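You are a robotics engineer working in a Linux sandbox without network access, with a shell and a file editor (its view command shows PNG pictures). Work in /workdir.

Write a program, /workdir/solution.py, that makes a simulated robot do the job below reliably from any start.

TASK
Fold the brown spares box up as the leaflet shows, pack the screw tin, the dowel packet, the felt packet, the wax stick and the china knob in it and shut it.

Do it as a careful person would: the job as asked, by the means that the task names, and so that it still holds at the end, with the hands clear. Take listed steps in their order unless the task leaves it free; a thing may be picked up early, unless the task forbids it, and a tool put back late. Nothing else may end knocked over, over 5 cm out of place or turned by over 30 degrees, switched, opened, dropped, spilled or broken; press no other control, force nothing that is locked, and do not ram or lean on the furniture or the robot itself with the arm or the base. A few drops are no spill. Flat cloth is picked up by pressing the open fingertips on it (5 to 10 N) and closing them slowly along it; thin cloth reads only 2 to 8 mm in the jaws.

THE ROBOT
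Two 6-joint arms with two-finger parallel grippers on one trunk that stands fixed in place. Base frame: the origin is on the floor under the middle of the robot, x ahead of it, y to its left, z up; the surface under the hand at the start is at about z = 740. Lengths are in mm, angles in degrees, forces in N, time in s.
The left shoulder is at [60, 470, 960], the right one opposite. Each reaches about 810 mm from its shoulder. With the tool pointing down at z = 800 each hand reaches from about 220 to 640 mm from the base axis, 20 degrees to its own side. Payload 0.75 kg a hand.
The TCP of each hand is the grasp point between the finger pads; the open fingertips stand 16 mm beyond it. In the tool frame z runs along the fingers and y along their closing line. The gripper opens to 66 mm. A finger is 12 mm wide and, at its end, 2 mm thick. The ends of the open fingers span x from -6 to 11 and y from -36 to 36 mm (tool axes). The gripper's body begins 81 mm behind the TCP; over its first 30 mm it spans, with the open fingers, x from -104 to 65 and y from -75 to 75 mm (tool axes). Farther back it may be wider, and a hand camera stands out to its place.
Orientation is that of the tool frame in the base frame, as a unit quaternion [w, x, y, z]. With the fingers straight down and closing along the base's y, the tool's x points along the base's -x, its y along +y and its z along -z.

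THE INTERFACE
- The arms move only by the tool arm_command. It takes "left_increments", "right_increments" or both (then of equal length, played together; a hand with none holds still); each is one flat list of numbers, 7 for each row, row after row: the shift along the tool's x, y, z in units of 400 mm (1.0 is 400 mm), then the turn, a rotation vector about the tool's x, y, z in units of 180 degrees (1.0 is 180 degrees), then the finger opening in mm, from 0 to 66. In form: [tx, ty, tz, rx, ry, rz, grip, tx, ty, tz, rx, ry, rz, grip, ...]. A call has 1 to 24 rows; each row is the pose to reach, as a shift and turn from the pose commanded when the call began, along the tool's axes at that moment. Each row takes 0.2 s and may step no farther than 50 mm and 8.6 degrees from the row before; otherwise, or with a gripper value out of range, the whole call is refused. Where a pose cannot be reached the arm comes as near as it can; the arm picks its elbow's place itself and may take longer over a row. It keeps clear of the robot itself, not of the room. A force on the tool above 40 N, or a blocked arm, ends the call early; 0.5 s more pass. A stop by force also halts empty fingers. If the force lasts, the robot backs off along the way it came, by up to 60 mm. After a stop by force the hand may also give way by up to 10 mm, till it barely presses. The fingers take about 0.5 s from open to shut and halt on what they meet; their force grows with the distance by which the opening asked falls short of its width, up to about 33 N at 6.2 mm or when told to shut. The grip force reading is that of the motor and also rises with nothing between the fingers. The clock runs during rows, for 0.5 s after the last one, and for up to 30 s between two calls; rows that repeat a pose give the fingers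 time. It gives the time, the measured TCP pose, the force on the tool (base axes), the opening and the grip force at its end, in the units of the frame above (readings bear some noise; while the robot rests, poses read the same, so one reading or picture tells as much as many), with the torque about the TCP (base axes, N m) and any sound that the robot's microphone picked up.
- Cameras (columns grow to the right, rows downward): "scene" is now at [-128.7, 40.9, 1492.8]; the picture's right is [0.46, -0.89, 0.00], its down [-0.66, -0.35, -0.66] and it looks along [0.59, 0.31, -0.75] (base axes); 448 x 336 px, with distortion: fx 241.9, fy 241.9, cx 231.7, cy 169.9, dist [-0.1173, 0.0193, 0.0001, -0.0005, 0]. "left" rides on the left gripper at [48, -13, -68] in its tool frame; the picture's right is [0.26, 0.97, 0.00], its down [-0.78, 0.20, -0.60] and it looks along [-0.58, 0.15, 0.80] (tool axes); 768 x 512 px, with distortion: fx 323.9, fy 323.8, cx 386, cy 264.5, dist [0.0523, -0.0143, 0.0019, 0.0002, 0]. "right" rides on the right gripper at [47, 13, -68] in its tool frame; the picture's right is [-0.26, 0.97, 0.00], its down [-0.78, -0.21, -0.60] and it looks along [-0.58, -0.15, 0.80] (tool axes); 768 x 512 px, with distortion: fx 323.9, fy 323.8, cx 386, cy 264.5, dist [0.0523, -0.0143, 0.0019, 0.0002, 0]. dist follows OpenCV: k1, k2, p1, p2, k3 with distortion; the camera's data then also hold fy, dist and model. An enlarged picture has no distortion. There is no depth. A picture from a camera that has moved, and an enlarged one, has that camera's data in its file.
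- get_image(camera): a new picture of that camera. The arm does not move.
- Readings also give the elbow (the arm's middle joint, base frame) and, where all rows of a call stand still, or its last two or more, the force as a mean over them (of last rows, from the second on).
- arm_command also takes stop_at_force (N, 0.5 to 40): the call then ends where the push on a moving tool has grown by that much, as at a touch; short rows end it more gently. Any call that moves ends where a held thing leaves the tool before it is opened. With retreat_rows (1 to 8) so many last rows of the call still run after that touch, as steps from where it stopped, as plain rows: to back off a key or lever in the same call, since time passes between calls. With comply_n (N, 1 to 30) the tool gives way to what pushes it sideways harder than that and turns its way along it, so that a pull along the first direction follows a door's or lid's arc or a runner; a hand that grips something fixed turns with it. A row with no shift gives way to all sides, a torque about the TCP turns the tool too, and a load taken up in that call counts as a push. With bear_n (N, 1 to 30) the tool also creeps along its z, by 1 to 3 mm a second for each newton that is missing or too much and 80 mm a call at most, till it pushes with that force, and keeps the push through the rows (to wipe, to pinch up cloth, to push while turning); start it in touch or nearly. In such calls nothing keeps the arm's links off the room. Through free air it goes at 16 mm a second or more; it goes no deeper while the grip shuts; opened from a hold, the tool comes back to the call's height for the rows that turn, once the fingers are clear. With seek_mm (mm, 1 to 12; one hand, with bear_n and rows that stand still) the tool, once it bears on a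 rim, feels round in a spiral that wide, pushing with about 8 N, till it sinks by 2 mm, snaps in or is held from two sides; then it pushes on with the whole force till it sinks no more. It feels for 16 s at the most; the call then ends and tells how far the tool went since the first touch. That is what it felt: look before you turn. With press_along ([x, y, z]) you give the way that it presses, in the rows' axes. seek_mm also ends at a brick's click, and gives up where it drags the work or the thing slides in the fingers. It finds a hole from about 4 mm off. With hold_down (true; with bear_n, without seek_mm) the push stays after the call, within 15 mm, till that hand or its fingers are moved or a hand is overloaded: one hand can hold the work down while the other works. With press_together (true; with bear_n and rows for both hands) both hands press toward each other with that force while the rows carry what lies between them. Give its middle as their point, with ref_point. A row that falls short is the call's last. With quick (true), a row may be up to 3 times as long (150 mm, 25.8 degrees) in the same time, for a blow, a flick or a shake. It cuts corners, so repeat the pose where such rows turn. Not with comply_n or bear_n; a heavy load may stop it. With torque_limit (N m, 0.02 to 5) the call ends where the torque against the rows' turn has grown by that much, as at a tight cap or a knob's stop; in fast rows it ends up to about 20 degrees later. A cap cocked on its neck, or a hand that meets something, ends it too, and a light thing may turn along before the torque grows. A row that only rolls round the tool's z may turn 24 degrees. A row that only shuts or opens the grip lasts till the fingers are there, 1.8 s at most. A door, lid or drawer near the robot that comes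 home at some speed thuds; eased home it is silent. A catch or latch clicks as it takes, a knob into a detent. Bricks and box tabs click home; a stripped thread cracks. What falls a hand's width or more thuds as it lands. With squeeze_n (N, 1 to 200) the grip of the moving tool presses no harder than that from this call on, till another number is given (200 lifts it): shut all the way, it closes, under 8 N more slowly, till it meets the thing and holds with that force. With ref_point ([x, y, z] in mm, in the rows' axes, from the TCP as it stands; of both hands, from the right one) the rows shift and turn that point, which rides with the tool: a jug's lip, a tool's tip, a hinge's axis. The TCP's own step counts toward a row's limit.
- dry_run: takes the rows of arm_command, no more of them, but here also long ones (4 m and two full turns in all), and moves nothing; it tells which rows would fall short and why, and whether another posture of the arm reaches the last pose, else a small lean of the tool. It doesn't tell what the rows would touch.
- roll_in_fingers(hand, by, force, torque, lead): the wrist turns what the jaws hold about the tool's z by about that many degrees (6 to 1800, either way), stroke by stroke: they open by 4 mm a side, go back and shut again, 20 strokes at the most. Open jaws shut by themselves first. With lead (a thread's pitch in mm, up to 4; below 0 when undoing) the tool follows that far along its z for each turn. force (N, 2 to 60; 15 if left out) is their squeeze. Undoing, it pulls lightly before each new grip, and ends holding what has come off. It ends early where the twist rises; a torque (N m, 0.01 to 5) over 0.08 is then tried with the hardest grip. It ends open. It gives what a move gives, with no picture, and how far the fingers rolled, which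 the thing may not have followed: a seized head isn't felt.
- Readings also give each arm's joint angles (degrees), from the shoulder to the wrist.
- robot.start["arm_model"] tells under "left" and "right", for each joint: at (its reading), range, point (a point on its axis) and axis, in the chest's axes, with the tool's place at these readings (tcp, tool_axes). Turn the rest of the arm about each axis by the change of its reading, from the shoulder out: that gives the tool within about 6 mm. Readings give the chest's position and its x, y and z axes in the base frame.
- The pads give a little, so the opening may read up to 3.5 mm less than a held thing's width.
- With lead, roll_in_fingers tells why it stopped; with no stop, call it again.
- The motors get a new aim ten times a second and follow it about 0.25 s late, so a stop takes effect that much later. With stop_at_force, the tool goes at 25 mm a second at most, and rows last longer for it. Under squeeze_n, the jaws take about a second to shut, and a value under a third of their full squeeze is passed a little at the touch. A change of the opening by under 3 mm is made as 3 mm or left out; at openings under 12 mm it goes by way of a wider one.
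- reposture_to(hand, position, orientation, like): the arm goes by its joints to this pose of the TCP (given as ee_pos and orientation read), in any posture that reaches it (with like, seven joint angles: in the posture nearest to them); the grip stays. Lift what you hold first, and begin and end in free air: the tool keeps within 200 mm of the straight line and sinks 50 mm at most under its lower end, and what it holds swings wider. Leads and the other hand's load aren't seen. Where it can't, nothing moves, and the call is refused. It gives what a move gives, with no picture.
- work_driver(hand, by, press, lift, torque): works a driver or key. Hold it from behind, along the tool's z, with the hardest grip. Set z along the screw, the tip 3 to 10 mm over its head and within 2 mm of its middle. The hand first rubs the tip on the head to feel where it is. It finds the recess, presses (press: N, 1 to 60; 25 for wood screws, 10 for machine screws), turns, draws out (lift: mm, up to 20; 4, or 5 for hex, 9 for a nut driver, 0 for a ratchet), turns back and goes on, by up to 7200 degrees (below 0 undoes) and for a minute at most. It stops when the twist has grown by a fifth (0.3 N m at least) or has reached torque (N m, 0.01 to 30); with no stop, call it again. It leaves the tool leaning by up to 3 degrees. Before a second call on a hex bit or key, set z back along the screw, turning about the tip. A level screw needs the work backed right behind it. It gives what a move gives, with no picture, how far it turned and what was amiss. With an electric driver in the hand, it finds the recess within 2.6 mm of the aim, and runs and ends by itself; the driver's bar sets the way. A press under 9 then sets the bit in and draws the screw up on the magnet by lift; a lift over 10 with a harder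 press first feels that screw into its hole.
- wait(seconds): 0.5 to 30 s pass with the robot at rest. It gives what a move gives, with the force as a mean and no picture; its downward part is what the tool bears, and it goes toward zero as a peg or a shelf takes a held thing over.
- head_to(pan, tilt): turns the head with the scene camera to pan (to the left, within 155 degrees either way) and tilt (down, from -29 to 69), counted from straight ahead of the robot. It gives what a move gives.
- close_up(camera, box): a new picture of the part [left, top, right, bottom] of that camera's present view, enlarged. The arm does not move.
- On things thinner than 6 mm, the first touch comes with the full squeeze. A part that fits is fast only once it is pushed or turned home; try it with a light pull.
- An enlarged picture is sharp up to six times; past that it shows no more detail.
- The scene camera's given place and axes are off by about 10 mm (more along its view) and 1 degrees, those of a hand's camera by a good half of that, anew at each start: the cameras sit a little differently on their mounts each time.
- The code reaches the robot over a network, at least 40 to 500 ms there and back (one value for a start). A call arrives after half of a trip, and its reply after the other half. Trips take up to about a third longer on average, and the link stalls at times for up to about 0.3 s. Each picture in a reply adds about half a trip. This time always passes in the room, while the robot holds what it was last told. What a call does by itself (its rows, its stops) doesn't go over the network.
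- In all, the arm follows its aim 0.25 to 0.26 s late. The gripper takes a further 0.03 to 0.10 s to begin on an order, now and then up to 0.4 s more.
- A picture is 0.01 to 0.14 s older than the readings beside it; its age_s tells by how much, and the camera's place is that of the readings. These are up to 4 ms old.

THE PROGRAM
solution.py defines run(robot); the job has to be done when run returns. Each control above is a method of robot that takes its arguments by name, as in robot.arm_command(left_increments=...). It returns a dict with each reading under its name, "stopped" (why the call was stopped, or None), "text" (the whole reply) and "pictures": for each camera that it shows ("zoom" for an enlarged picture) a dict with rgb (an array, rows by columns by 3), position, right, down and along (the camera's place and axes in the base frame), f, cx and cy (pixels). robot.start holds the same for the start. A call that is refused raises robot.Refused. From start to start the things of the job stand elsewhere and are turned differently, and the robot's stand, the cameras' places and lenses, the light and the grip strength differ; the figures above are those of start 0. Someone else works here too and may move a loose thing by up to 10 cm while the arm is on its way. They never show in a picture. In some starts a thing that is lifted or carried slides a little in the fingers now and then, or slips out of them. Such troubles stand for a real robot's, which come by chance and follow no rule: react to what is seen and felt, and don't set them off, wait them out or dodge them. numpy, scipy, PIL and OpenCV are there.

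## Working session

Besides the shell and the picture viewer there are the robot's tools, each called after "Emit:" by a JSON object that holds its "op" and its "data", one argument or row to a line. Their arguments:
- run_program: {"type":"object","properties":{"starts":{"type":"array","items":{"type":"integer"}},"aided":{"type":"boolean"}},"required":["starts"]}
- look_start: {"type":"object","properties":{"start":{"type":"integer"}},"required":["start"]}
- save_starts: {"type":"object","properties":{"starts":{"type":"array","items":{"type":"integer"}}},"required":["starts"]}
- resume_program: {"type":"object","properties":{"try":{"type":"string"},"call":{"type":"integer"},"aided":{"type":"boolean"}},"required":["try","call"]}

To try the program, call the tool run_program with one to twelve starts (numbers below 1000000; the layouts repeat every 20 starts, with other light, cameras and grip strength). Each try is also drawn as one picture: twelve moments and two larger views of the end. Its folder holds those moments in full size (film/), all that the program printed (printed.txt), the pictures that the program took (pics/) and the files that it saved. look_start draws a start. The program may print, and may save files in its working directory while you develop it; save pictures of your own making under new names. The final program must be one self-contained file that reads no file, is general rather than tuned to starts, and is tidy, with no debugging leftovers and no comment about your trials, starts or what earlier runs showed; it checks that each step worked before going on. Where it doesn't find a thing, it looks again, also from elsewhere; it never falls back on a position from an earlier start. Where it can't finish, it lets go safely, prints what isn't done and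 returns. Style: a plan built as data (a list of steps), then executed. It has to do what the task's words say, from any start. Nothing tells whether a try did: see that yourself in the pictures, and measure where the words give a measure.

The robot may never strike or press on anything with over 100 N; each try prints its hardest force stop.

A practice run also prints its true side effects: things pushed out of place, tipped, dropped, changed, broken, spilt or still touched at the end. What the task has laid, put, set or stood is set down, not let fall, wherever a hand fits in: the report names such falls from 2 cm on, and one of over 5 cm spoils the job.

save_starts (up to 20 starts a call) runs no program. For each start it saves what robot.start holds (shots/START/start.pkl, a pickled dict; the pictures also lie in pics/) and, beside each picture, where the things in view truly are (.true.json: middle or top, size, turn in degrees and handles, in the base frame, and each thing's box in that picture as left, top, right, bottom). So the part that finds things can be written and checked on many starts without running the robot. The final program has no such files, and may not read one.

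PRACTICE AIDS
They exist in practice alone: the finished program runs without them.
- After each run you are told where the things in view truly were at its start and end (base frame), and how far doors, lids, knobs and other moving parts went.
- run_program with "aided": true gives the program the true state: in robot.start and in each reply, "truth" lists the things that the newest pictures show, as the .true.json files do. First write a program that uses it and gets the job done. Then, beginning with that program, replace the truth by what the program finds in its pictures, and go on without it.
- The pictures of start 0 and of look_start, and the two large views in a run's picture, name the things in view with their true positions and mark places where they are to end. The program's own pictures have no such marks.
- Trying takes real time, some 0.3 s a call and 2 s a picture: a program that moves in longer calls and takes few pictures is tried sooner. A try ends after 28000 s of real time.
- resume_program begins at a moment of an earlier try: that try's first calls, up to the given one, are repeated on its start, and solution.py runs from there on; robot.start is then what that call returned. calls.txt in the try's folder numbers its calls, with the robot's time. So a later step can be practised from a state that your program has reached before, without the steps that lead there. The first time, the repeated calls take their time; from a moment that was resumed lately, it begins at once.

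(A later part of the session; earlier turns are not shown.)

Emit:
{"op": "run_program", "data": {
  "starts": [400,401,402,405,406,407,408,409,410,412,413,415],
  "aided": false
}}

```text
start 400: the program ran to its end; ended at 2392 s after 1594 calls; force stops 0; side effects: none; picture: runs/134_start400/film.png
truly, at the start (base frame, mm): brown spares box middle [469.0, 388.0, 741.0], turned 36.0 degrees; screw tin middle [464.0, 103.0, 753.0], turned -92.0 degrees; brown spares box inside top [468.0, 389.0, 743.0], turned 36.0 degrees; dowel packet middle [371.0, 82.0, 753.0], turned -86.0 degrees; felt packet middle [458.0, 19.0, 752.0], turned -100.0 degrees; wax stick middle [366.0, -34.0, 752.0], turned -97.0 degrees; china knob middle [457.0, -59.0, 756.0], turned -92.0 degrees; flat grey tray middle [414.0, 22.0, 745.0], turned -92.0 degrees; brown spares box left side middle [369.0, 315.0, 741.0], turned to 0.0 degrees (shut 90.0, open 0.0); brown spares box left front ear middle [432.0, 228.0, 741.0], turned to -0.0 degrees (shut 90.0, open 0.0); brown spares box left back ear middle [305.0, 402.0, 741.0], turned to 0.0 degrees (shut 90.0, open 0.0); brown spares box front wall middle [533.0, 300.0, 741.0], turned to -0.0 degrees (shut 90.0, open 0.0); brown spares box wall top middle [551.0, 275.0, 741.0], turned to -0.0 degrees (shut 90.0, open 0.0); brown spares box inner wall middle [569.0, 250.0, 741.0], turned to -0.0 degrees (shut 90.0, open 0.0); brown spares box back wall middle [404.0, 476.0, 741.0], turned to -0.0 degrees (shut 90.0, open 0.0); brown spares box left lid wing middle [250.0, 496.0, 741.0], turned to 0.0 degrees (shut 90.0, open 0.0)
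truly, at the end (base frame, mm): brown spares box back wall middle [447.0, 491.0, 769.0], turned to 87.7 degrees (shut 90.0, open 0.0); brown spares box lid middle [448.0, 416.0, 796.0], turned to 92.8 degrees (shut 90.0, open 0.0); brown spares box left lid wing middle [355.0, 412.0, 774.0], turned to 89.0 degrees (shut 90.0, open 0.0); brown spares box left side middle [351.0, 408.0, 769.0], turned to 89.4 degrees (shut 90.0, open 0.0); brown spares box wall top middle [448.0, 330.0, 797.0], turned to 89.9 degrees (shut 90.0, open 0.0); brown spares box lid flap middle [448.0, 338.0, 772.0], turned to 87.0 degrees (shut 90.0, open 0.0); brown spares box right lid wing middle [540.0, 413.0, 775.0], turned to 88.7 degrees (shut 90.0, open 0.0); brown spares box right side middle [544.0, 409.0, 769.0], turned to 89.4 degrees (shut 90.0, open 0.0); brown spares box front wall middle [448.0, 327.0, 769.0], turned to 89.5 degrees (shut 90.0, open 0.0)
truly, parts that move: brown spares box left side turns from 90 (shut) to 0 (open) degrees: 0 at the start, 0 to 148.2 on the way, 89.4 at the end; brown spares box left front ear turns from 90 (shut) to 0 (open) degrees: -0 at the start, -33 to 152.8 on the way, 89.6 at the end; brown spares box left back ear turns from 90 (shut) to 0 (open) degrees: 0 at the start, -32.9 to 141.3 on the way, 89.5 at the end; brown spares box front wall turns from 90 (shut) to 0 (open) degrees: -0 at the start, -0.1 to 114.4 on the way, 89.5 at the end; brown spares box wall top turns from 90 (shut) to 0 (open) degrees: -0 at the start, -0 to 153 on the way, 89.9 at the end; brown spares box inner wall turns from 90 (shut) to 0 (open) degrees: -0 at the start, -3.5 to 106.9 on the way, 89.4 at the end; brown spares box back wall turns from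 90 (shut) to 0 (open) degrees: -0 at the start, -2.3 to 87.7 on the way, 87.7 at the end; brown spares box left lid wing turns from 90 (shut) to 0 (open) degrees: 0 at the start, 0 to 157.4 on the way, 89 at the end
Backing off from move_part: the fingers met something above the screw tin
The box is folded, packed and shut.

start 401: the program crashed; ended at 2091 s after 1319 calls; force stops 0; side effects: none; picture: runs/134_start401/film.png
truly, at the start (base frame, mm): brown spares box middle [451.0, 396.0, 741.0], turned 6.0 degrees; screw tin middle [453.0, 96.0, 753.0], turned -96.0 degrees; brown spares box inside top [451.0, 397.0, 743.0], turned 6.0 degrees; dowel packet middle [359.0, 80.0, 753.0], turned -90.0 degrees; felt packet middle [442.0, 12.0, 752.0], turned -104.0 degrees; wax stick middle [347.0, -35.0, 752.0], turned -101.0 degrees; china knob middle [437.0, -66.0, 756.0], turned -96.0 degrees; flat grey tray middle [399.0, 18.0, 745.0], turned -96.0 degrees; brown spares box left front ear middle [339.0, 276.0, 741.0], turned to -0.0 degrees (shut 90.0, open 0.0); brown spares box left side middle [328.0, 383.0, 741.0], turned to 0.0 degrees (shut 90.0, open 0.0); brown spares box inner wall middle [469.0, 226.0, 741.0], turned to -0.0 degrees (shut 90.0, open 0.0); brown spares box front wall middle [463.0, 287.0, 741.0], turned to -0.0 degrees (shut 90.0, open 0.0); brown spares box wall top middle [466.0, 256.0, 741.0], turned to -0.0 degrees (shut 90.0, open 0.0); brown spares box left back ear middle [317.0, 490.0, 741.0], turned to 0.0 degrees (shut 90.0, open 0.0); brown spares box back wall middle [440.0, 504.0, 741.0], turned to -0.0 degrees (shut 90.0, open 0.0); brown spares box right front ear middle [586.0, 301.0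, 741.0], turned to -0.0 degrees (shut 90.0, open 0.0)
truly, at the end (base frame, mm): brown spares box middle [454.0, 416.0, 741.0], turned -1.0 degrees; screw tin middle [417.0, 453.0, 753.0], turned -140.0 degrees; brown spares box inside top [454.0, 418.0, 743.0], turned -1.0 degrees; felt packet middle [387.0, 93.0, 752.0], turned -103.0 degrees; wax stick middle [347.0, -35.0, 752.0], turned -100.0 degrees; china knob middle [436.0, -66.0, 756.0], turned -95.0 degrees; flat grey tray middle [398.0, 18.0, 745.0], turned -95.0 degrees; brown spares box front wall middle [452.0, 334.0, 769.0], turned to 89.5 degrees (shut 90.0, open 0.0); wardrobe tray middle [695.0, 20.0, 605.0], turned -90.0 degrees; box leaflet middle [765.0, 190.0, 873.0], turned -90.0 degrees; brown spares box left side middle [357.0, 418.0, 769.0], turned to 89.1 degrees (shut 90.0, open 0.0)
truly, parts that move: brown spares box left front ear turns from 90 (shut) to 0 (open) degrees: -0 at the start, -27.5 to 153.8 on the way, 89.6 at the end; brown spares box left side turns from 90 (shut) to 0 (open) degrees: 0 at the start, 0 to 146.3 on the way, 89.1 at the end; brown spares box inner wall turns from 90 (shut) to 0 (open) degrees: -0 at the start, -0 to 100.2 on the way, 90.2 at the end; brown spares box front wall turns from 90 (shut) to 0 (open) degrees: -0 at the start, -0.4 to 113.8 on the way, 89.5 at the end; brown spares box wall top turns from 90 (shut) to 0 (open) degrees: -0 at the start, -0 to 137.4 on the way, 89.1 at the end; brown spares box left back ear turns from 90 (shut) to 0 (open) degrees: 0 at the start, -27.5 to 140.9 on the way, 82.8 at the end; brown spares box back wall turns from 90 (shut) to 0 (open) degrees: -0 at the start, -0.2 to 87 on the way, 26.2 at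 the end; brown spares box right front ear turns from 90 (shut) to 0 (open) degrees: -0 at the start, -32.6 to 154 on the way, 89.6 at the end
Traceback (most recent call last):
  File "solution.py", line 1801, in run
    if not step(job, *args):
           ~~~~^^^^^^^^^^^^
  File "solution.py", line 1737, in pack
    found = self.seek(name)
  File "solution.py", line 1697, in seek
    part, sure = find_part(views, near, reach, self.others(name))
                 ~~~~~~~~~^^^^^^^^^^^^^^^^^^^^^^^^^^^^^^^^^^^^^^^
  File "solution.py", line 929, in find_part
    score[other.distance(spots) < near.width / 2 - 4] = 0
    ~~~~~^^^^^^^^^^^^^^^^^^^^^^^^^^^^^^^^^^^^^^^^^^^^
TypeError: 'numpy.float64' object does not support item assignment

start 402: the program ran to its end; ended at 2375 s after 1440 calls; force stops 0; side effects: none; picture: runs/134_start402/film.png
truly, at the start (base frame, mm): brown spares box middle [432.0, 387.0, 741.0], turned -5.0 degrees; screw tin middle [475.0, -79.0, 753.0], turned 132.0 degrees; brown spares box inside top [432.0, 389.0, 743.0], turned -5.0 degrees; dowel packet middle [527.0, 1.0, 753.0], turned 138.0 degrees; felt packet middle [420.0, -14.0, 752.0], turned 124.0 degrees; wax stick middle [450.0, 88.0, 752.0], turned 127.0 degrees; china knob middle [366.0, 43.0, 756.0], turned 132.0 degrees; brown spares box back wall middle [441.0, 496.0, 741.0], turned to -0.0 degrees (shut 90.0, open 0.0); brown spares box front wall middle [423.0, 278.0, 741.0], turned to -0.0 degrees (shut 90.0, open 0.0); brown spares box right side middle [555.0, 377.0, 741.0], turned to 0.0 degrees (shut 90.0, open 0.0); brown spares box left side middle [308.0, 397.0, 741.0], turned to 0.0 degrees (shut 90.0, open 0.0); brown spares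 box wall top middle [420.0, 248.0, 741.0], turned to -0.0 degrees (shut 90.0, open 0.0); brown spares box right back ear middle [564.0, 485.0, 741.0], turned to 0.0 degrees (shut 90.0, open 0.0); brown spares box left back ear middle [317.0, 504.0, 741.0], turned to 0.0 degrees (shut 90.0, open 0.0); brown spares box right front ear middle [547.0, 270.0, 741.0], turned to -0.0 degrees (shut 90.0, open 0.0); brown spares box left front ear middle [299.0, 290.0, 741.0], turned to -0.0 degrees (shut 90.0, open 0.0)
truly, at the end (base frame, mm): brown spares box back wall middle [450.0, 478.0, 769.0], turned to 88.0 degrees (shut 90.0, open 0.0); brown spares box lid middle [450.0, 402.0, 796.0], turned to 92.7 degrees (shut 90.0, open 0.0); brown spares box left lid wing middle [357.0, 400.0, 774.0], turned to 89.2 degrees (shut 90.0, open 0.0); brown spares box left side middle [353.0, 397.0, 769.0], turned to 89.4 degrees (shut 90.0, open 0.0); brown spares box wall top middle [449.0, 317.0, 797.0], turned to 86.8 degrees (shut 90.0, open 0.0); brown spares box right lid wing middle [541.0, 398.0, 774.0], turned to 90.9 degrees (shut 90.0, open 0.0); brown spares box lid flap middle [449.0, 325.0, 771.0], turned to 87.2 degrees (shut 90.0, open 0.0); brown spares box inner wall middle [449.0, 321.0, 770.0], turned to 92.4 degrees (shut 90.0, open 0.0); brown spares box right side middle [546.0, 394.0, 769.0], turned to 89.4 degrees (shut 90.0, open 0.0); brown spares box front wall middle [449.0, 314.0, 769.0], turned to 89.5 degrees (shut 90.0, open 0.0)
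truly, parts that move: brown spares box back wall turns from 90 (shut) to 0 (open) degrees: -0 at the start, -0.2 to 88 on the way, 88 at the end; brown spares box front wall turns from 90 (shut) to 0 (open) degrees: -0 at the start, -0.1 to 108.4 on the way, 89.5 at the end; brown spares box right side turns from 90 (shut) to 0 (open) degrees: 0 at the start, 0 to 150.6 on the way, 89.4 at the end; brown spares box left side turns from 90 (shut) to 0 (open) degrees: 0 at the start, 0 to 149.5 on the way, 89.4 at the end; brown spares box wall top turns from 90 (shut) to 0 (open) degrees: -0 at the start, -0 to 151.2 on the way, 86.8 at the end; brown spares box right back ear turns from 90 (shut) to 0 (open) degrees: 0 at the start, -35.8 to 141.9 on the way, 89.5 at the end; brown spares box left back ear turns from 90 (shut) to 0 (open) degrees: 0 at the start, -38.3 to 143.8 on the way, 89.5 at the end; brown spares box right front ear turns from 90 (shut) to 0 (open) degrees: -0 at the start, -35.5 to 149.8 on the way, 89.6 at the end
The box is folded, packed and shut.

start 405: the program ran to its end; ended at 2434 s after 1404 calls; force stops 0; side effects: none; picture: runs/134_start405/film.png
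truly, at the start (base frame, mm): brown spares box middle [466.0, 350.0, 741.0], turned 19.0 degrees; screw tin middle [387.0, -89.0, 753.0], turned 71.0 degrees; brown spares box inside top [466.0, 352.0, 743.0], turned 19.0 degrees; dowel packet middle [482.0, -96.0, 753.0], turned 77.0 degrees; felt packet middle [417.0, -10.0, 752.0], turned 63.0 degrees; wax stick middle [521.0, 14.0, 752.0], turned 66.0 degrees; china knob middle [441.0, 65.0, 756.0], turned 71.0 degrees; flat grey tray middle [458.0, -26.0, 745.0], turned 71.0 degrees; brown spares box left front ear middle [383.0, 208.0, 741.0], turned to -0.0 degrees (shut 90.0, open 0.0); brown spares box left side middle [349.0, 310.0, 741.0], turned to 0.0 degrees (shut 90.0, open 0.0); brown spares box inner wall middle [521.0, 188.0, 741.0], turned to -0.0 degrees (shut 90.0, open 0.0); brown spares box front wall middle [501.0, 246.0, 741.0], turned to -0.0 degrees (shut 90.0, open 0.0); brown spares box wall top middle [511.0, 217.0, 741.0], turned to -0.0 degrees (shut 90.0, open 0.0); brown spares box left back ear middle [314.0, 412.0, 741.0], turned to 0.0 degrees (shut 90.0, open 0.0)
truly, at the end (base frame, mm): brown spares box back wall middle [450.0, 453.0, 769.0], turned to 87.8 degrees (shut 90.0, open 0.0); brown spares box left lid wing middle [357.0, 374.0, 775.0], turned to 88.1 degrees (shut 90.0, open 0.0); brown spares box lid middle [450.0, 378.0, 796.0], turned to 92.4 degrees (shut 90.0, open 0.0); brown spares box left side middle [353.0, 370.0, 769.0], turned to 89.3 degrees (shut 90.0, open 0.0); brown spares box wall top middle [450.0, 292.0, 796.0], turned to 91.2 degrees (shut 90.0, open 0.0); brown spares box right lid wing middle [542.0, 374.0, 775.0], turned to 90.3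 degrees (shut 90.0, open 0.0); brown spares box lid flap middle [450.0, 300.0, 773.0], turned to 87.4 degrees (shut 90.0, open 0.0); brown spares box right side middle [547.0, 371.0, 769.0], turned to 89.3 degrees (shut 90.0, open 0.0); brown spares box inner wall middle [450.0, 296.0, 769.0], turned to 88.0 degrees (shut 90.0, open 0.0); brown spares box front wall middle [450.0, 289.0, 769.0], turned to 89.5 degrees (shut 90.0, open 0.0)
truly, parts that move: brown spares box left front ear turns from 90 (shut) to 0 (open) degrees: -0 at the start, -31.1 to 154.1 on the way, 89.6 at the end; brown spares box left side turns from 90 (shut) to 0 (open) degrees: 0 at the start, 0 to 147.7 on the way, 89.3 at the end; brown spares box inner wall turns from 90 (shut) to 0 (open) degrees: -0 at the start, -3.2 to 107.1 on the way, 88 at the end; brown spares box front wall turns from 90 (shut) to 0 (open) degrees: -0 at the start, -0.1 to 116.8 on the way, 89.5 at the end; brown spares box wall top turns from 90 (shut) to 0 (open) degrees: -0 at the start, -0 to 150.2 on the way, 91.2 at the end; brown spares box left back ear turns from 90 (shut) to 0 (open) degrees: 0 at the start, -31 to 141.3 on the way, 89.5 at the end; brown spares box back wall turns from 90 (shut) to 0 (open) degrees: -0 at the start, -0.6 to 87.8 on the way, 87.8 at the end; brown spares box left lid wing turns from 90 (shut) to 0 (open) degrees: 0 at the start, 0 to 156.3 on the way, 88.1 at the end
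The box is folded, packed and shut.

start 406: the program ran to its end; ended at 2576 s after 1407 calls; force stops 0; side effects: none; picture: runs/134_start406/film.png
truly, at the start (base frame, mm): brown spares box middle [484.0, 311.0, 741.0], turned 5.0 degrees; screw tin middle [525.0, -54.0, 753.0], turned 179.0 degrees; brown spares box inside top [484.0, 313.0, 743.0], turned 5.0 degrees; dowel packet middle [502.0, 39.0, 753.0], turned -175.0 degrees; felt packet middle [440.0, -50.0, 752.0], turned 171.0 degrees; wax stick middle [386.0, 41.0, 752.0], turned 174.0 degrees; china knob middle [362.0, -51.0, 756.0], turned 179.0 degrees; brown spares box left side middle [360.0, 300.0, 741.0], turned to 0.0 degrees (shut 90.0, open 0.0); brown spares box left back ear middle [351.0, 407.0, 741.0], turned to 0.0 degrees (shut 90.0, open 0.0); brown spares box left front ear middle [370.0, 193.0, 741.0], turned to -0.0 degrees (shut 90.0, open 0.0); brown spares box back wall middle [474.0, 420.0, 741.0], turned to -0.0 degrees (shut 90.0, open 0.0); brown spares box front wall middle [494.0, 202.0, 741.0], turned to -0.0 degrees (shut 90.0, open 0.0); brown spares box wall top middle [497.0, 171.0, 741.0], turned to -0.0 degrees (shut 90.0, open 0.0); brown spares box inner wall middle [500.0, 141.0, 741.0], turned to -0.0 degrees (shut 90.0, open 0.0); brown spares box right side middle [608.0, 322.0, 741.0], turned to 0.0 degrees (shut 90.0, open 0.0); flat grey tray middle [443.0, -6.0, 745.0], turned 179.0 degrees
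truly, at the end (base frame, mm): brown spares box back wall middle [443.0, 415.0, 769.0], turned to 87.8 degrees (shut 90.0, open 0.0); brown spares box lid middle [444.0, 340.0, 795.0], turned to 93.2 degrees (shut 90.0, open 0.0); brown spares box left lid wing middle [353.0, 335.0, 774.0], turned to 90.3 degrees (shut 90.0, open 0.0); brown spares box left side middle [348.0, 331.0, 769.0], turned to 89.7 degrees (shut 90.0, open 0.0); brown spares box right lid wing middle [536.0, 338.0, 774.0], turned to 91.2 degrees (shut 90.0, open 0.0); brown spares box wall top middle [446.0, 254.0, 796.0], turned to 92.9 degrees (shut 90.0, open 0.0); brown spares box right side middle [541.0, 334.0, 769.0], turned to 89.5 degrees (shut 90.0, open 0.0); brown spares box lid flap middle [446.0, 262.0, 771.0], turned to 86.6 degrees (shut 90.0, open 0.0); brown spares box inner wall middle [446.0, 258.0, 769.0], turned to 86.4 degrees (shut 90.0, open 0.0)
truly, parts that move: brown spares box left side turns from 90 (shut) to 0 (open) degrees: 0 at the start, 0 to 147 on the way, 89.7 at the end; brown spares box left back ear turns from 90 (shut) to 0 (open) degrees: 0 at the start, -27.9 to 145.5 on the way, 89.5 at the end; brown spares box left front ear turns from 90 (shut) to 0 (open) degrees: -0 at the start, -27.9 to 151.1 on the way, 89.6 at the end; brown spares box back wall turns from 90 (shut) to 0 (open) degrees: -0 at the start, -0.4 to 87.8 on the way, 87.8 at the end; brown spares box front wall turns from 90 (shut) to 0 (open) degrees: -0 at the start, -0.1 to 108.2 on the way, 89.5 at the end; brown spares box wall top turns from 90 (shut) to 0 (open) degrees: -0 at the start, -0 to 153.2 on the way, 92.9 at the end; brown spares box inner wall turns from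 90 (shut) to 0 (open) degrees: -0 at the start, -1.5 to 106 on the way, 86.4 at the end; brown spares box right side turns from 90 (shut) to 0 (open) degrees: 0 at the start, 0 to 149.6 on the way, 89.5 at the end
The box is folded, packed and shut.

start 407: the program ran to its end; ended at 2342 s after 1356 calls; force stops 0; side effects: none; picture: runs/134_start407/film.png
truly, at the start (base frame, mm): brown spares box middle [423.0, 401.0, 741.0], turned 30.0 degrees; screw tin middle [457.0, 99.0, 753.0], turned -93.0 degrees; brown spares box inside top [423.0, 403.0, 743.0], turned 30.0 degrees; dowel packet middle [363.0, 80.0, 753.0], turned -87.0 degrees; felt packet middle [450.0, 15.0, 752.0], turned -101.0 degrees; wax stick middle [357.0, -36.0, 752.0], turned -98.0 degrees; china knob middle [447.0, -63.0, 756.0], turned -93.0 degrees; flat grey tray middle [406.0, 19.0, 745.0], turned -93.0 degrees; brown spares box front wall middle [478.0, 306.0, 741.0], turned to -0.0 degrees (shut 90.0, open 0.0); brown spares box right side middle [531.0, 463.0, 741.0], turned to -0.0 degrees (shut 90.0, open 0.0); brown spares box back wall middle [369.0, 496.0, 741.0], turned to -0.0 degrees (shut 90.0, open 0.0); brown spares box wall top middle [493.0, 280.0, 741.0], turned to -0.0 degrees (shut 90.0, open 0.0); brown spares box left side middle [316.0, 339.0, 741.0], turned to 0.0 degrees (shut 90.0, open 0.0); brown spares box right front ear middle [585.0, 370.0, 741.0], turned to -0.0 degrees (shut 90.0, open 0.0); brown spares box inner wall middle [508.0, 253.0, 741.0], turned to -0.0 degrees (shut 90.0, open 0.0); brown spares box left front ear middle [370.0, 246.0, 741.0], turned to -0.0 degrees (shut 90.0, open 0.0)
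truly, at the end (base frame, mm): brown spares box left lid wing middle [352.0, 427.0, 775.0], turned to 89.7 degrees (shut 90.0, open 0.0); brown spares box lid middle [444.0, 429.0, 796.0], turned to 92.5 degrees (shut 90.0, open 0.0); brown spares box left side middle [347.0, 424.0, 769.0], turned to 89.3 degrees (shut 90.0, open 0.0); brown spares box back wall middle [445.0, 505.0, 769.0], turned to 88.0 degrees (shut 90.0, open 0.0); brown spares box wall top middle [443.0, 344.0, 796.0], turned to 90.8 degrees (shut 90.0, open 0.0); brown spares box lid flap middle [443.0, 352.0, 772.0], turned to 87.3 degrees (shut 90.0, open 0.0); brown spares box inner wall middle [443.0, 348.0, 769.0], turned to 88.5 degrees (shut 90.0, open 0.0); brown spares box right lid wing middle [535.0, 425.0, 775.0], turned to 92.6 degrees (shut 90.0, open 0.0); brown spares box front wall middle [443.0, 341.0, 769.0], turned to 89.5 degrees (shut 90.0, open 0.0); brown spares box right side middle [541.0, 421.0, 769.0], turned to 89.3 degrees (shut 90.0, open 0.0)
truly, parts that move: brown spares box front wall turns from 90 (shut) to 0 (open) degrees: -0 at the start, -0.1 to 108.1 on the way, 89.5 at the end; brown spares box right side turns from 90 (shut) to 0 (open) degrees: -0 at the start, -0 to 150.9 on the way, 89.3 at the end; brown spares box back wall turns from 90 (shut) to 0 (open) degrees: -0 at the start, -1 to 88 on the way, 88 at the end; brown spares box wall top turns from 90 (shut) to 0 (open) degrees: -0 at the start, -0 to 152.8 on the way, 90.8 at the end; brown spares box left side turns from 90 (shut) to 0 (open) degrees: 0 at the start, 0 to 150.4 on the way, 89.3 at the end; brown spares box right front ear turns from 90 (shut) to 0 (open) degrees: -0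 at the start, -37 to 151.1 on the way, 89.6 at the end; brown spares box inner wall turns from 90 (shut) to 0 (open) degrees: -0 at the start, -1.1 to 108.6 on the way, 88.5 at the end; brown spares box left front ear turns from 90 (shut) to 0 (open) degrees: -0 at the start, -42.2 to 151 on the way, 89.6 at the end
The box is folded, packed and shut.

start 408: the program ran to its end; ended at 1234 s after 783 calls; force stops 4, the hardest at 47 N; side effects: none; picture: runs/134_start408/film.png
truly, at the start (base frame, mm): brown spares box middle [398.0, 423.0, 741.0], turned -24.0 degrees; screw tin middle [463.0, 124.0, 753.0], turned -100.0 degrees; brown spares box inside top [399.0, 424.0, 743.0], turned -24.0 degrees; dowel packet middle [368.0, 116.0, 753.0], turned -94.0 degrees; felt packet middle [446.0, 41.0, 752.0], turned -108.0 degrees; wax stick middle [348.0, 2.0, 752.0], turned -105.0 degrees; china knob middle [434.0, -36.0, 756.0], turned -100.0 degrees; flat grey tray middle [403.0, 51.0, 745.0], turned -100.0 degrees; brown spares box front wall middle [353.0, 323.0, 741.0], turned to -0.0 degrees (shut 90.0, open 0.0); brown spares box wall top middle [341.0, 295.0, 741.0], turned to -0.0 degrees (shut 90.0, open 0.0); brown spares box inner wall middle [328.0, 267.0, 741.0], turned to -0.0 degrees (shut 90.0, open 0.0); brown spares box left front ear middle [241.0, 375.0, 741.0], turned to -0.0 degrees (shut 90.0, open 0.0); brown spares box right front ear middle [467.0, 274.0, 741.0], turned to -0.0 degrees (shut 90.0, open 0.0); brown spares box left side middle [285.0, 473.0, 741.0], turned to 0.0 degrees (shut 90.0, open 0.0); brown spares box right side middle [511.0, 372.0, 741.0], turned to 0.0 degrees (shut 90.0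, open 0.0); brown spares box back wall middle [443.0, 522.0, 741.0], turned to -0.0 degrees (shut 90.0, open 0.0)
truly, at the end (base frame, mm): brown spares box middle [337.0, 413.0, 742.0], turned -13.0 degrees; screw tin middle [463.0, 124.0, 753.0], turned -100.0 degrees; brown spares box inside top [337.0, 415.0, 743.0], turned -13.0 degrees; dowel packet middle [368.0, 116.0, 753.0], turned -94.0 degrees; felt packet middle [446.0, 41.0, 752.0], turned -108.0 degrees; wax stick middle [348.0, 2.0, 752.0], turned -105.0 degrees; china knob middle [434.0, -36.0, 756.0], turned -100.0 degrees; brown spares box left back ear middle [283.0, 510.0, 774.0], turned to 81.1 degrees (shut 90.0, open 0.0); brown spares box right back ear middle [426.0, 479.0, 773.0], turned to 80.4 degrees (shut 90.0, open 0.0); brown spares box back wall middle [361.0, 520.0, 742.0], turned to 0.1 degrees (shut 90.0, open 0.0); brown spares box lid middle [383.0, 621.0, 742.0], turned to -0.0 degrees (shut 90.0, open 0.0); brown spares box left lid wing middle [274.0, 649.0, 742.0], turned to 0.1 degrees (shut 90.0, open 0.0); brown spares box left side middle [237.0, 435.0, 769.0], turned to 78.1 degrees (shut 90.0, open 0.0); brown spares box right side middle [436.0, 391.0, 769.0], turned to 80.6 degrees (shut 90.0, open 0.0); brown spares box lid flap middle [405.0, 718.0, 742.0], turned to 0.2 degrees (shut 90.0, open 0.0); brown spares box right lid wing middle [495.0, 600.0, 742.0], turned to 0.3 degrees (shut 90.0, open 0.0)
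truly, parts that move: brown spares box front wall turns from 90 (shut) to 0 (open) degrees: -0 at the start, -0 to 0.6 on the way, 0.5 at the end; brown spares box wall top turns from 90 (shut) to 0 (open) degrees: -0 at the start, -0 to -0 on the way, 0 at the end; brown spares box inner wall turns from 90 (shut) to 0 (open) degrees: -0 at the start, -0 to -0 on the way, 0 at the end; brown spares box left front ear turns from 90 (shut) to 0 (open) degrees: -0 at the start, -32.1 to -0 on the way, -9.3 at the end; brown spares box right front ear turns from 90 (shut) to 0 (open) degrees: -0 at the start, -70.1 to -0 on the way, -31.6 at the end; brown spares box left side turns from 90 (shut) to 0 (open) degrees: 0 at the start, 0 to 148 on the way, 78.1 at the end; brown spares box right side turns from 90 (shut) to 0 (open) degrees: 0 at the start, 0 to 158.7 on the way, 80.6 at the end; brown spares box back wall turns from 90 (shut) to 0 (open) degrees: -0 at the start, -13 to 0.2 on the way, 0.1 at the end
Backing off from sweep_ear: stopped in row 2 (left hand): the force on the tool passed its limit at 40 N (the readings are from after the stop) (hand on the robot's body); the commanded pose is now the measured one
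Backing off from sweep_ear: stopped in row 3 (left hand): the force on the tool passed its limit at 47 N (the readings are from after the stop) (hand on the robot's body); the commanded pose is now the measured one
Backing off from sweep_ear: stopped in row 3 (left hand): the force on the tool passed its limit at 47 N (the readings are from after the stop) (hand on the robot's body); the commanded pose is now the measured one
Backing off from sweep_ear: stopped in row 2 (left hand): the force on the tool passed its limit at 40 N (the readings are from after the stop) (hand on the robot's body); the commanded pose is now the measured one
Not done: fold the left front ear in, fold the right front ear in, crease the top of the front wall, raise the front wall, square the left side, square the right side, roll the front wall over the ears, crease the flap, crease the left wing, crease the right wing, crease the back wall, find the parts, pack the screw tin, pack the dowel packet, pack the felt packet, pack the wax stick, pack the china knob, put the tray back, shut the lid, take the hand away

start 409: the program ran to its end; ended at 567 s after 338 calls; force stops 1, the hardest at 46 N; side effects: none; picture: runs/134_start409/film.png
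truly, at the start (base frame, mm): brown spares box middle [380.0, 404.0, 741.0], turned 23.0 degrees; screw tin middle [378.0, -69.0, 753.0], turned 113.0 degrees; brown spares box inside top [379.0, 405.0, 743.0], turned 23.0 degrees; dowel packet middle [453.0, -11.0, 753.0], turned 119.0 degrees; felt packet middle [347.0, 10.0, 752.0], turned 105.0 degrees; wax stick middle [408.0, 96.0, 752.0], turned 108.0 degrees; china knob middle [314.0, 81.0, 756.0], turned 113.0 degrees; brown spares box front wall middle [423.0, 303.0, 741.0], turned to -0.0 degrees (shut 90.0, open 0.0); brown spares box wall top middle [435.0, 275.0, 741.0], turned to -0.0 degrees (shut 90.0, open 0.0); brown spares box inner wall middle [447.0, 247.0, 741.0], turned to -0.0 degrees (shut 90.0, open 0.0); brown spares box left front ear middle [308.0, 256.0, 741.0], turned to -0.0 degrees (shut 90.0, open 0.0); brown spares box left side middle [266.0, 355.0, 741.0], turned to 0.0 degrees (shut 90.0, open 0.0); flat grey tray middle [388.0, 25.0, 745.0], turned 113.0 degrees; brown spares box right front ear middle [536.0, 353.0, 741.0], turned to -0.0 degrees (shut 90.0, open 0.0); brown spares box right side middle [494.0, 452.0, 741.0], turned to -0.0 degrees (shut 90.0, open 0.0); brown spares box back wall middle [337.0, 504.0, 741.0], turned to -0.0 degrees (shut 90.0, open 0.0)
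truly, at the end (base frame, mm): brown spares box middle [415.0, 455.0, 750.0], turned 37.0 degrees; screw tin middle [378.0, -69.0, 753.0], turned 113.0 degrees; brown spares box inside top [414.0, 457.0, 752.0], turned 37.0 degrees; dowel packet middle [453.0, -11.0, 753.0], turned 119.0 degrees; felt packet middle [347.0, 10.0, 752.0], turned 105.0 degrees; wax stick middle [408.0, 96.0, 752.0], turned 108.0 degrees; china knob middle [314.0, 81.0, 756.0], turned 113.0 degrees; brown spares box right back ear middle [437.0, 602.0, 786.0], turned to -17.8 degrees (shut 90.0, open 0.0); brown spares box left back ear middle [257.0, 468.0, 776.0], turned to -1.0 degrees (shut 90.0, open 0.0); brown spares box back wall middle [350.0, 542.0, 752.0], turned to -15.8 degrees (shut 90.0, open 0.0); brown spares box lid middle [288.0, 625.0, 744.0], turned to 9.4 degrees (shut 90.0, open 0.0); brown spares box right side middle [494.0, 512.0, 778.0], turned to 89.7 degrees (shut 90.0, open 0.0); brown spares box left side middle [322.0, 383.0, 767.0], turned to 38.0 degrees (shut 90.0, open 0.0); brown spares box left lid wing middle [195.0, 559.0, 744.0], turned to -0.4 degrees (shut 90.0, open 0.0); brown spares box right lid wing middle [376.0, 695.0, 744.0], turned to 0.8 degrees (shut 90.0, open 0.0); brown spares box lid flap middle [228.0, 704.0, 742.0], turned to 1.2 degrees (shut 90.0, open 0.0)
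truly, parts that move: brown spares box front wall turns from 90 (shut) to 0 (open) degrees: -0 at the start, -0.3 to 2.1 on the way, 2.1 at the end; brown spares box wall top turns from 90 (shut) to 0 (open) degrees: -0 at the start, -0.1 to 1.1 on the way, 1.1 at the end; brown spares box inner wall turns from 90 (shut) to 0 (open) degrees: -0 at the start, -0 to 0.9 on the way, 0.9 at the end; brown spares box left front ear turns from 90 (shut) to 0 (open) degrees: -0 at the start, -0 to 1.2 on the way, 1.2 at the end; brown spares box left side turns from 90 (shut) to 0 (open) degrees: 0 at the start, 0 to 73.5 on the way, 38 at the end; brown spares box right front ear turns from 90 (shut) to 0 (open) degrees: -0 at the start, -47.1 to -0 on the way, -19.4 at the end; brown spares box right side turns from 90 (shut) to 0 (open) degrees: -0 at the start, -0 to 153.6 on the way, 89.7 at the end; brown spares box back wall turns from 90 (shut) to 0 (open) degrees: -0 at the start, -55.8 to 15.3 on the way, -15.8 at the end
Backing off from squeeze: stopped in row 2 (left hand): the force on the tool passed its limit at 46 N (the readings are from after the stop); the commanded pose is now the measured one
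Backing off from travel: stopped (left hand): the arm was blocked (upper arm on something outside); the commanded pose is now the measured one
Stopped: the box does not look as it should
Not done: raise the sides, fold the left back ear in, fold the right back ear in, fold the left front ear in, fold the right front ear in, crease the top of the front wall, raise the front wall, square the left side, square the right side, roll the front wall over the ears, crease the flap, crease the left wing, crease the right wing, crease the back wall, find the parts, pack the screw tin, pack the dowel packet, pack the felt packet, pack the wax stick, pack the china knob, put the tray back, shut the lid, take the hand away

start 410: the program ran to its end; ended at 2078 s after 1385 calls; force stops 0; side effects: none; picture: runs/134_start410/film.png
truly, at the start (base frame, mm): brown spares box middle [448.0, 405.0, 741.0], turned -8.0 degrees; screw tin middle [403.0, -66.0, 753.0], turned 92.0 degrees; brown spares box inside top [448.0, 407.0, 743.0], turned -8.0 degrees; dowel packet middle [495.0, -38.0, 753.0], turned 98.0 degrees; felt packet middle [403.0, 19.0, 752.0], turned 84.0 degrees; wax stick middle [491.0, 78.0, 752.0], turned 87.0 degrees; china knob middle [398.0, 97.0, 756.0], turned 92.0 degrees; flat grey tray middle [447.0, 18.0, 745.0], turned 92.0 degrees; brown spares box front wall middle [432.0, 297.0, 741.0], turned to -0.0 degrees (shut 90.0, open 0.0); brown spares box left front ear middle [309.0, 317.0, 741.0], turned to -0.0 degrees (shut 90.0, open 0.0); brown spares box wall top middle [427.0, 266.0, 741.0], turned to -0.0 degrees (shut 90.0, open 0.0); brown spares box left side middle [325.0, 423.0, 741.0], turned to 0.0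 degrees (shut 90.0, open 0.0); brown spares box inner wall middle [423.0, 236.0, 741.0], turned to -0.0 degrees (shut 90.0, open 0.0); brown spares box back wall middle [464.0, 513.0, 741.0], turned to -0.0 degrees (shut 90.0, open 0.0); brown spares box right front ear middle [555.0, 280.0, 741.0], turned to -0.0 degrees (shut 90.0, open 0.0); brown spares box right side middle [571.0, 387.0, 741.0], turned to 0.0 degrees (shut 90.0, open 0.0)
truly, at the end (base frame, mm): brown spares box left lid wing middle [360.0, 431.0, 774.0], turned to 89.4 degrees (shut 90.0, open 0.0); brown spares box lid middle [452.0, 434.0, 796.0], turned to 92.3 degrees (shut 90.0, open 0.0); brown spares box left side middle [355.0, 428.0, 769.0], turned to 89.3 degrees (shut 90.0, open 0.0); brown spares box back wall middle [453.0, 510.0, 769.0], turned to 88.4 degrees (shut 90.0, open 0.0); brown spares box wall top middle [452.0, 349.0, 796.0], turned to 91.0 degrees (shut 90.0, open 0.0); brown spares box lid flap middle [452.0, 357.0, 772.0], turned to 87.6 degrees (shut 90.0, open 0.0); brown spares box inner wall middle [452.0, 353.0, 769.0], turned to 88.3 degrees (shut 90.0, open 0.0); brown spares box front wall middle [452.0, 346.0, 769.0], turned to 89.5 degrees (shut 90.0, open 0.0); brown spares box right lid wing middle [544.0, 431.0, 774.0], turned to 90.8 degrees (shut 90.0, open 0.0); brown spares box right side middle [549.0, 427.0, 769.0], turned to 89.3 degrees (shut 90.0, open 0.0)
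truly, parts that move: brown spares box front wall turns from 90 (shut) to 0 (open) degrees: -0 at the start, -0.2 to 118.4 on the way, 89.5 at the end; brown spares box left front ear turns from 90 (shut) to 0 (open) degrees: -0 at the start, -46.7 to 157.7 on the way, 89.6 at the end; brown spares box wall top turns from 90 (shut) to 0 (open) degrees: -0 at the start, -0 to 152.3 on the way, 91 at the end; brown spares box left side turns from 90 (shut) to 0 (open) degrees: 0 at the start, 0 to 151.6 on the way, 89.3 at the end; brown spares box inner wall turns from 90 (shut) to 0 (open) degrees: -0 at the start, -4 to 108.5 on the way, 88.3 at the end; brown spares box back wall turns from 90 (shut) to 0 (open) degrees: -0 at the start, -1.6 to 88.4 on the way, 88.4 at the end; brown spares box right front ear turns from 90 (shut) to 0 (open) degrees: -0 at the start, -28.9 to 158.4 on the way, 89.6 at the end; brown spares box right side turns from 90 (shut) to 0 (open) degrees: 0 at the start, 0 to 148.9 on the way, 89.3 at the end
The box is folded, packed and shut.

start 412: the program ran to its end; ended at 2752 s after 1508 calls; force stops 0; side effects: none; picture: runs/134_start412/film.png
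truly, at the start (base frame, mm): brown spares box middle [468.0, 365.0, 741.0], turned 10.0 degrees; screw tin middle [551.0, -50.0, 753.0], turned -173.0 degrees; brown spares box inside top [467.0, 367.0, 743.0], turned 10.0 degrees; dowel packet middle [515.0, 38.0, 753.0], turned -167.0 degrees; felt packet middle [467.0, -59.0, 752.0], turned 179.0 degrees; wax stick middle [400.0, 23.0, 752.0], turned -178.0 degrees; china knob middle [389.0, -71.0, 756.0], turned -173.0 degrees; flat grey tray middle [463.0, -15.0, 745.0], turned -173.0 degrees; brown spares box left front ear middle [365.0, 237.0, 741.0], turned to -0.0 degrees (shut 90.0, open 0.0); brown spares box left side middle [346.0, 343.0, 741.0], turned to 0.0 degrees (shut 90.0, open 0.0); brown spares box inner wall middle [499.0, 198.0, 741.0], turned to -0.0 degrees (shut 90.0, open 0.0); brown spares box wall top middle [493.0, 227.0, 741.0], turned to -0.0 degrees (shut 90.0, open 0.0); brown spares box front wall middle [488.0, 258.0, 741.0], turned to -0.0 degrees (shut 90.0, open 0.0)
truly, at the end (base frame, mm): brown spares box back wall middle [444.0, 467.0, 769.0], turned to 87.8 degrees (shut 90.0, open 0.0); brown spares box lid middle [445.0, 391.0, 796.0], turned to 92.9 degrees (shut 90.0, open 0.0); brown spares box left lid wing middle [353.0, 387.0, 774.0], turned to 88.2 degrees (shut 90.0, open 0.0); brown spares box left side middle [349.0, 383.0, 769.0], turned to 89.4 degrees (shut 90.0, open 0.0); brown spares box wall top middle [446.0, 305.0, 796.0], turned to 91.9 degrees (shut 90.0, open 0.0); brown spares box right lid wing middle [537.0, 389.0, 774.0], turned to 90.1 degrees (shut 90.0, open 0.0); brown spares box lid flap middle [446.0, 314.0, 772.0], turned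 to 86.9 degrees (shut 90.0, open 0.0); brown spares box right side middle [542.0, 385.0, 769.0], turned to 89.4 degrees (shut 90.0, open 0.0); brown spares box inner wall middle [446.0, 309.0, 769.0], turned to 87.4 degrees (shut 90.0, open 0.0); brown spares box front wall middle [446.0, 302.0, 769.0], turned to 89.5 degrees (shut 90.0, open 0.0)
truly, parts that move: brown spares box left front ear turns from 90 (shut) to 0 (open) degrees: -0 at the start, -27.8 to 150.6 on the way, 89.6 at the end; brown spares box left side turns from 90 (shut) to 0 (open) degrees: 0 at the start, 0 to 146.1 on the way, 89.4 at the end; brown spares box inner wall turns from 90 (shut) to 0 (open) degrees: -0 at the start, -1.6 to 101.6 on the way, 87.4 at the end; brown spares box wall top turns from 90 (shut) to 0 (open) degrees: -0 at the start, -0 to 149.1 on the way, 91.9 at the end; brown spares box front wall turns from 90 (shut) to 0 (open) degrees: -0 at the start, -0.4 to 107.4 on the way, 89.5 at the end; brown spares box back wall turns from 90 (shut) to 0 (open) degrees: -0 at the start, -0.2 to 87.8 on the way, 87.8 at the end; brown spares box left back ear turns from 90 (shut) to 0 (open) degrees: 0 at the start, -27.8 to 142.3 on the way, 89.5 at the end; brown spares box lid turns from 90 (shut) to 0 (open) degrees: 0 at the start, 0 to 92.9 on the way, 92.9 at the end
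The box is folded, packed and shut.

start 413: the program ran to its end; ended at 2283 s after 1443 calls; force stops 1, the hardest at 40 N; side effects: none; picture: runs/134_start413/film.png
truly, at the start (base frame, mm): brown spares box middle [463.0, 362.0, 741.0], turned 0.0 degrees; screw tin middle [513.0, -65.0, 753.0], turned 176.0 degrees; brown spares box inside top [463.0, 364.0, 743.0], turned 0.0 degrees; dowel packet middle [495.0, 29.0, 753.0], turned -178.0 degrees; felt packet middle [429.0, -57.0, 752.0], turned 168.0 degrees; wax stick middle [379.0, 37.0, 752.0], turned 171.0 degrees; china knob middle [351.0, -53.0, 756.0], turned 176.0 degrees; flat grey tray middle [434.0, -13.0, 745.0], turned 176.0 degrees; brown spares box left front ear middle [340.0, 253.0, 741.0], turned to -0.0 degrees (shut 90.0, open 0.0); brown spares box wall top middle [464.0, 222.0, 741.0], turned to -0.0 degrees (shut 90.0, open 0.0); brown spares box front wall middle [464.0, 253.0, 741.0], turned to -0.0 degrees (shut 90.0, open 0.0); brown spares box inner wall middle [465.0, 191.0, 741.0], turned to -0.0 degrees (shut 90.0, open 0.0); brown spares box left side middle [339.0, 361.0, 741.0], turned to 0.0 degrees (shut 90.0, open 0.0); brown spares box left back ear middle [339.0, 469.0, 741.0], turned to 0.0 degrees (shut 90.0, open 0.0); brown spares box right front ear middle [588.0, 255.0, 741.0], turned to -0.0 degrees (shut 90.0, open 0.0); brown spares box back wall middle [463.0, 471.0, 741.0], turned to -0.0 degrees (shut 90.0, open 0.0)
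truly, at the end (base frame, mm): brown spares box back wall middle [447.0, 467.0, 769.0], turned to 87.7 degrees (shut 90.0, open 0.0); brown spares box lid middle [448.0, 391.0, 796.0], turned to 92.6 degrees (shut 90.0, open 0.0); brown spares box left lid wing middle [356.0, 386.0, 775.0], turned to 89.1 degrees (shut 90.0, open 0.0); brown spares box left side middle [351.0, 382.0, 769.0], turned to 89.5 degrees (shut 90.0, open 0.0); brown spares box wall top middle [450.0, 306.0, 796.0], turned to 91.2 degrees (shut 90.0, open 0.0); brown spares box right lid wing middle [540.0, 390.0, 775.0], turned to 91.2 degrees (shut 90.0, open 0.0); brown spares box lid flap middle [450.0, 314.0, 772.0], turned to 87.1 degrees (shut 90.0, open 0.0); brown spares box right side middle [545.0, 386.0, 769.0], turned to 89.3 degrees (shut 90.0, open 0.0); brown spares box inner wall middle [450.0, 309.0, 769.0], turned to 88.1 degrees (shut 90.0, open 0.0); brown spares box front wall middle [450.0, 302.0, 769.0], turned to 89.5 degrees (shut 90.0, open 0.0)
truly, parts that move: brown spares box left front ear turns from 90 (shut) to 0 (open) degrees: -0 at the start, -46.7 to 152.8 on the way, 89.6 at the end; brown spares box wall top turns from 90 (shut) to 0 (open) degrees: -0 at the start, -0 to 149.8 on the way, 91.2 at the end; brown spares box front wall turns from 90 (shut) to 0 (open) degrees: -0 at the start, -0.2 to 115.8 on the way, 89.5 at the end; brown spares box inner wall turns from 90 (shut) to 0 (open) degrees: -0 at the start, -2.5 to 108.4 on the way, 88.1 at the end; brown spares box left side turns from 90 (shut) to 0 (open) degrees: 0 at the start, 0 to 151.5 on the way, 89.5 at the end; brown spares box left back ear turns from 90 (shut) to 0 (open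) degrees: 0 at the start, -46.6 to 146.3 on the way, 89.5 at the end; brown spares box right front ear turns from 90 (shut) to 0 (open) degrees: -0 at the start, -36.3 to 153.1 on the way, 89.6 at the end; brown spares box back wall turns from 90 (shut) to 0 (open) degrees: -0 at the start, -1.7 to 87.7 on the way, 87.7 at the end
Backing off from squeeze: stopped in row 3 (left hand): the force on the tool passed its limit at 40 N (the readings are from after the stop); the commanded pose is now the measured one
The box is folded, packed and shut.

start 415: the program ran to its end; ended at 2322 s after 1565 calls; force stops 0; side effects: none; picture: runs/134_start415/film.png
truly, at the start (base frame, mm): brown spares box middle [437.0, 340.0, 741.0], turned 16.0 degrees; screw tin middle [521.0, 59.0, 753.0], turned -96.0 degrees; brown spares box inside top [436.0, 341.0, 743.0], turned 16.0 degrees; dowel packet middle [427.0, 44.0, 753.0], turned -90.0 degrees; felt packet middle [511.0, -25.0, 752.0], turned -104.0 degrees; wax stick middle [416.0, -72.0, 752.0], turned -101.0 degrees; china knob middle [505.0, -103.0, 756.0], turned -96.0 degrees; flat grey tray middle [467.0, -19.0, 745.0], turned -96.0 degrees; brown spares box back wall middle [407.0, 445.0, 741.0], turned to -0.0 degrees (shut 90.0, open 0.0); brown spares box right side middle [556.0, 374.0, 741.0], turned to 0.0 degrees (shut 90.0, open 0.0); brown spares box right back ear middle [527.0, 477.0, 741.0], turned to 0.0 degrees (shut 90.0, open 0.0); brown spares box front wall middle [467.0, 235.0, 741.0], turned to -0.0 degrees (shut 90.0, open 0.0); brown spares box left side middle [317.0, 306.0, 741.0], turned to 0.0 degrees (shut 90.0, open 0.0); brown spares box left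 back ear middle [288.0, 410.0, 741.0], turned to 0.0 degrees (shut 90.0, open 0.0); brown spares box lid middle [379.0, 545.0, 741.0], turned to -0.0 degrees (shut 90.0, open 0.0); brown spares box right front ear middle [585.0, 270.0, 741.0], turned to -0.0 degrees (shut 90.0, open 0.0)
truly, at the end (base frame, mm): brown spares box back wall middle [448.0, 439.0, 769.0], turned to 87.7 degrees (shut 90.0, open 0.0); brown spares box left lid wing middle [355.0, 360.0, 775.0], turned to 88.5 degrees (shut 90.0, open 0.0); brown spares box lid middle [448.0, 363.0, 796.0], turned to 92.8 degrees (shut 90.0, open 0.0); brown spares box left side middle [351.0, 357.0, 769.0], turned to 89.5 degrees (shut 90.0, open 0.0); brown spares box wall top middle [448.0, 278.0, 796.0], turned to 92.6 degrees (shut 90.0, open 0.0); brown spares box right lid wing middle [540.0, 360.0, 775.0], turned to 89.3 degrees (shut 90.0, open 0.0); brown spares box lid flap middle [448.0, 286.0, 772.0], turned to 87.0 degrees (shut 90.0, open 0.0); brown spares box right side middle [544.0, 356.0, 769.0], turned to 89.5 degrees (shut 90.0, open 0.0); brown spares box inner wall middle [448.0, 282.0, 769.0], turned to 86.6 degrees (shut 90.0, open 0.0); brown spares box front wall middle [448.0, 274.0, 769.0], turned to 89.5 degrees (shut 90.0, open 0.0)
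truly, parts that move: brown spares box back wall turns from 90 (shut) to 0 (open) degrees: -0 at the start, -0.2 to 87.7 on the way, 87.7 at the end; brown spares box right side turns from 90 (shut) to 0 (open) degrees: 0 at the start, 0 to 150.5 on the way, 89.5 at the end; brown spares box right back ear turns from 90 (shut) to 0 (open) degrees: 0 at the start, -35.6 to 145.3 on the way, 89.5 at the end; brown spares box front wall turns from 90 (shut) to 0 (open) degrees: -0 at the start, -0.1 to 108.1 on the way, 89.5 at the end; brown spares box left side turns from 90 (shut) to 0 (open) degrees: 0 at the start, 0 to 150.2 on the way, 89.5 at the end; brown spares box left back ear turns from 90 (shut) to 0 (open) degrees: 0 at the start, -41.3 to 143.9 on the way, 89.5 at the end; brown spares box lid turns from 90 (shut) to 0 (open) degrees: -0 at the start, -0.5 to 92.8 on the way, 92.8 at the end; brown spares box right front ear turns from 90 (shut) to 0 (open) degrees: -0 at the start, -35.3 to 151.2 on the way, 89.6 at the end
The box is folded, packed and shut.
```

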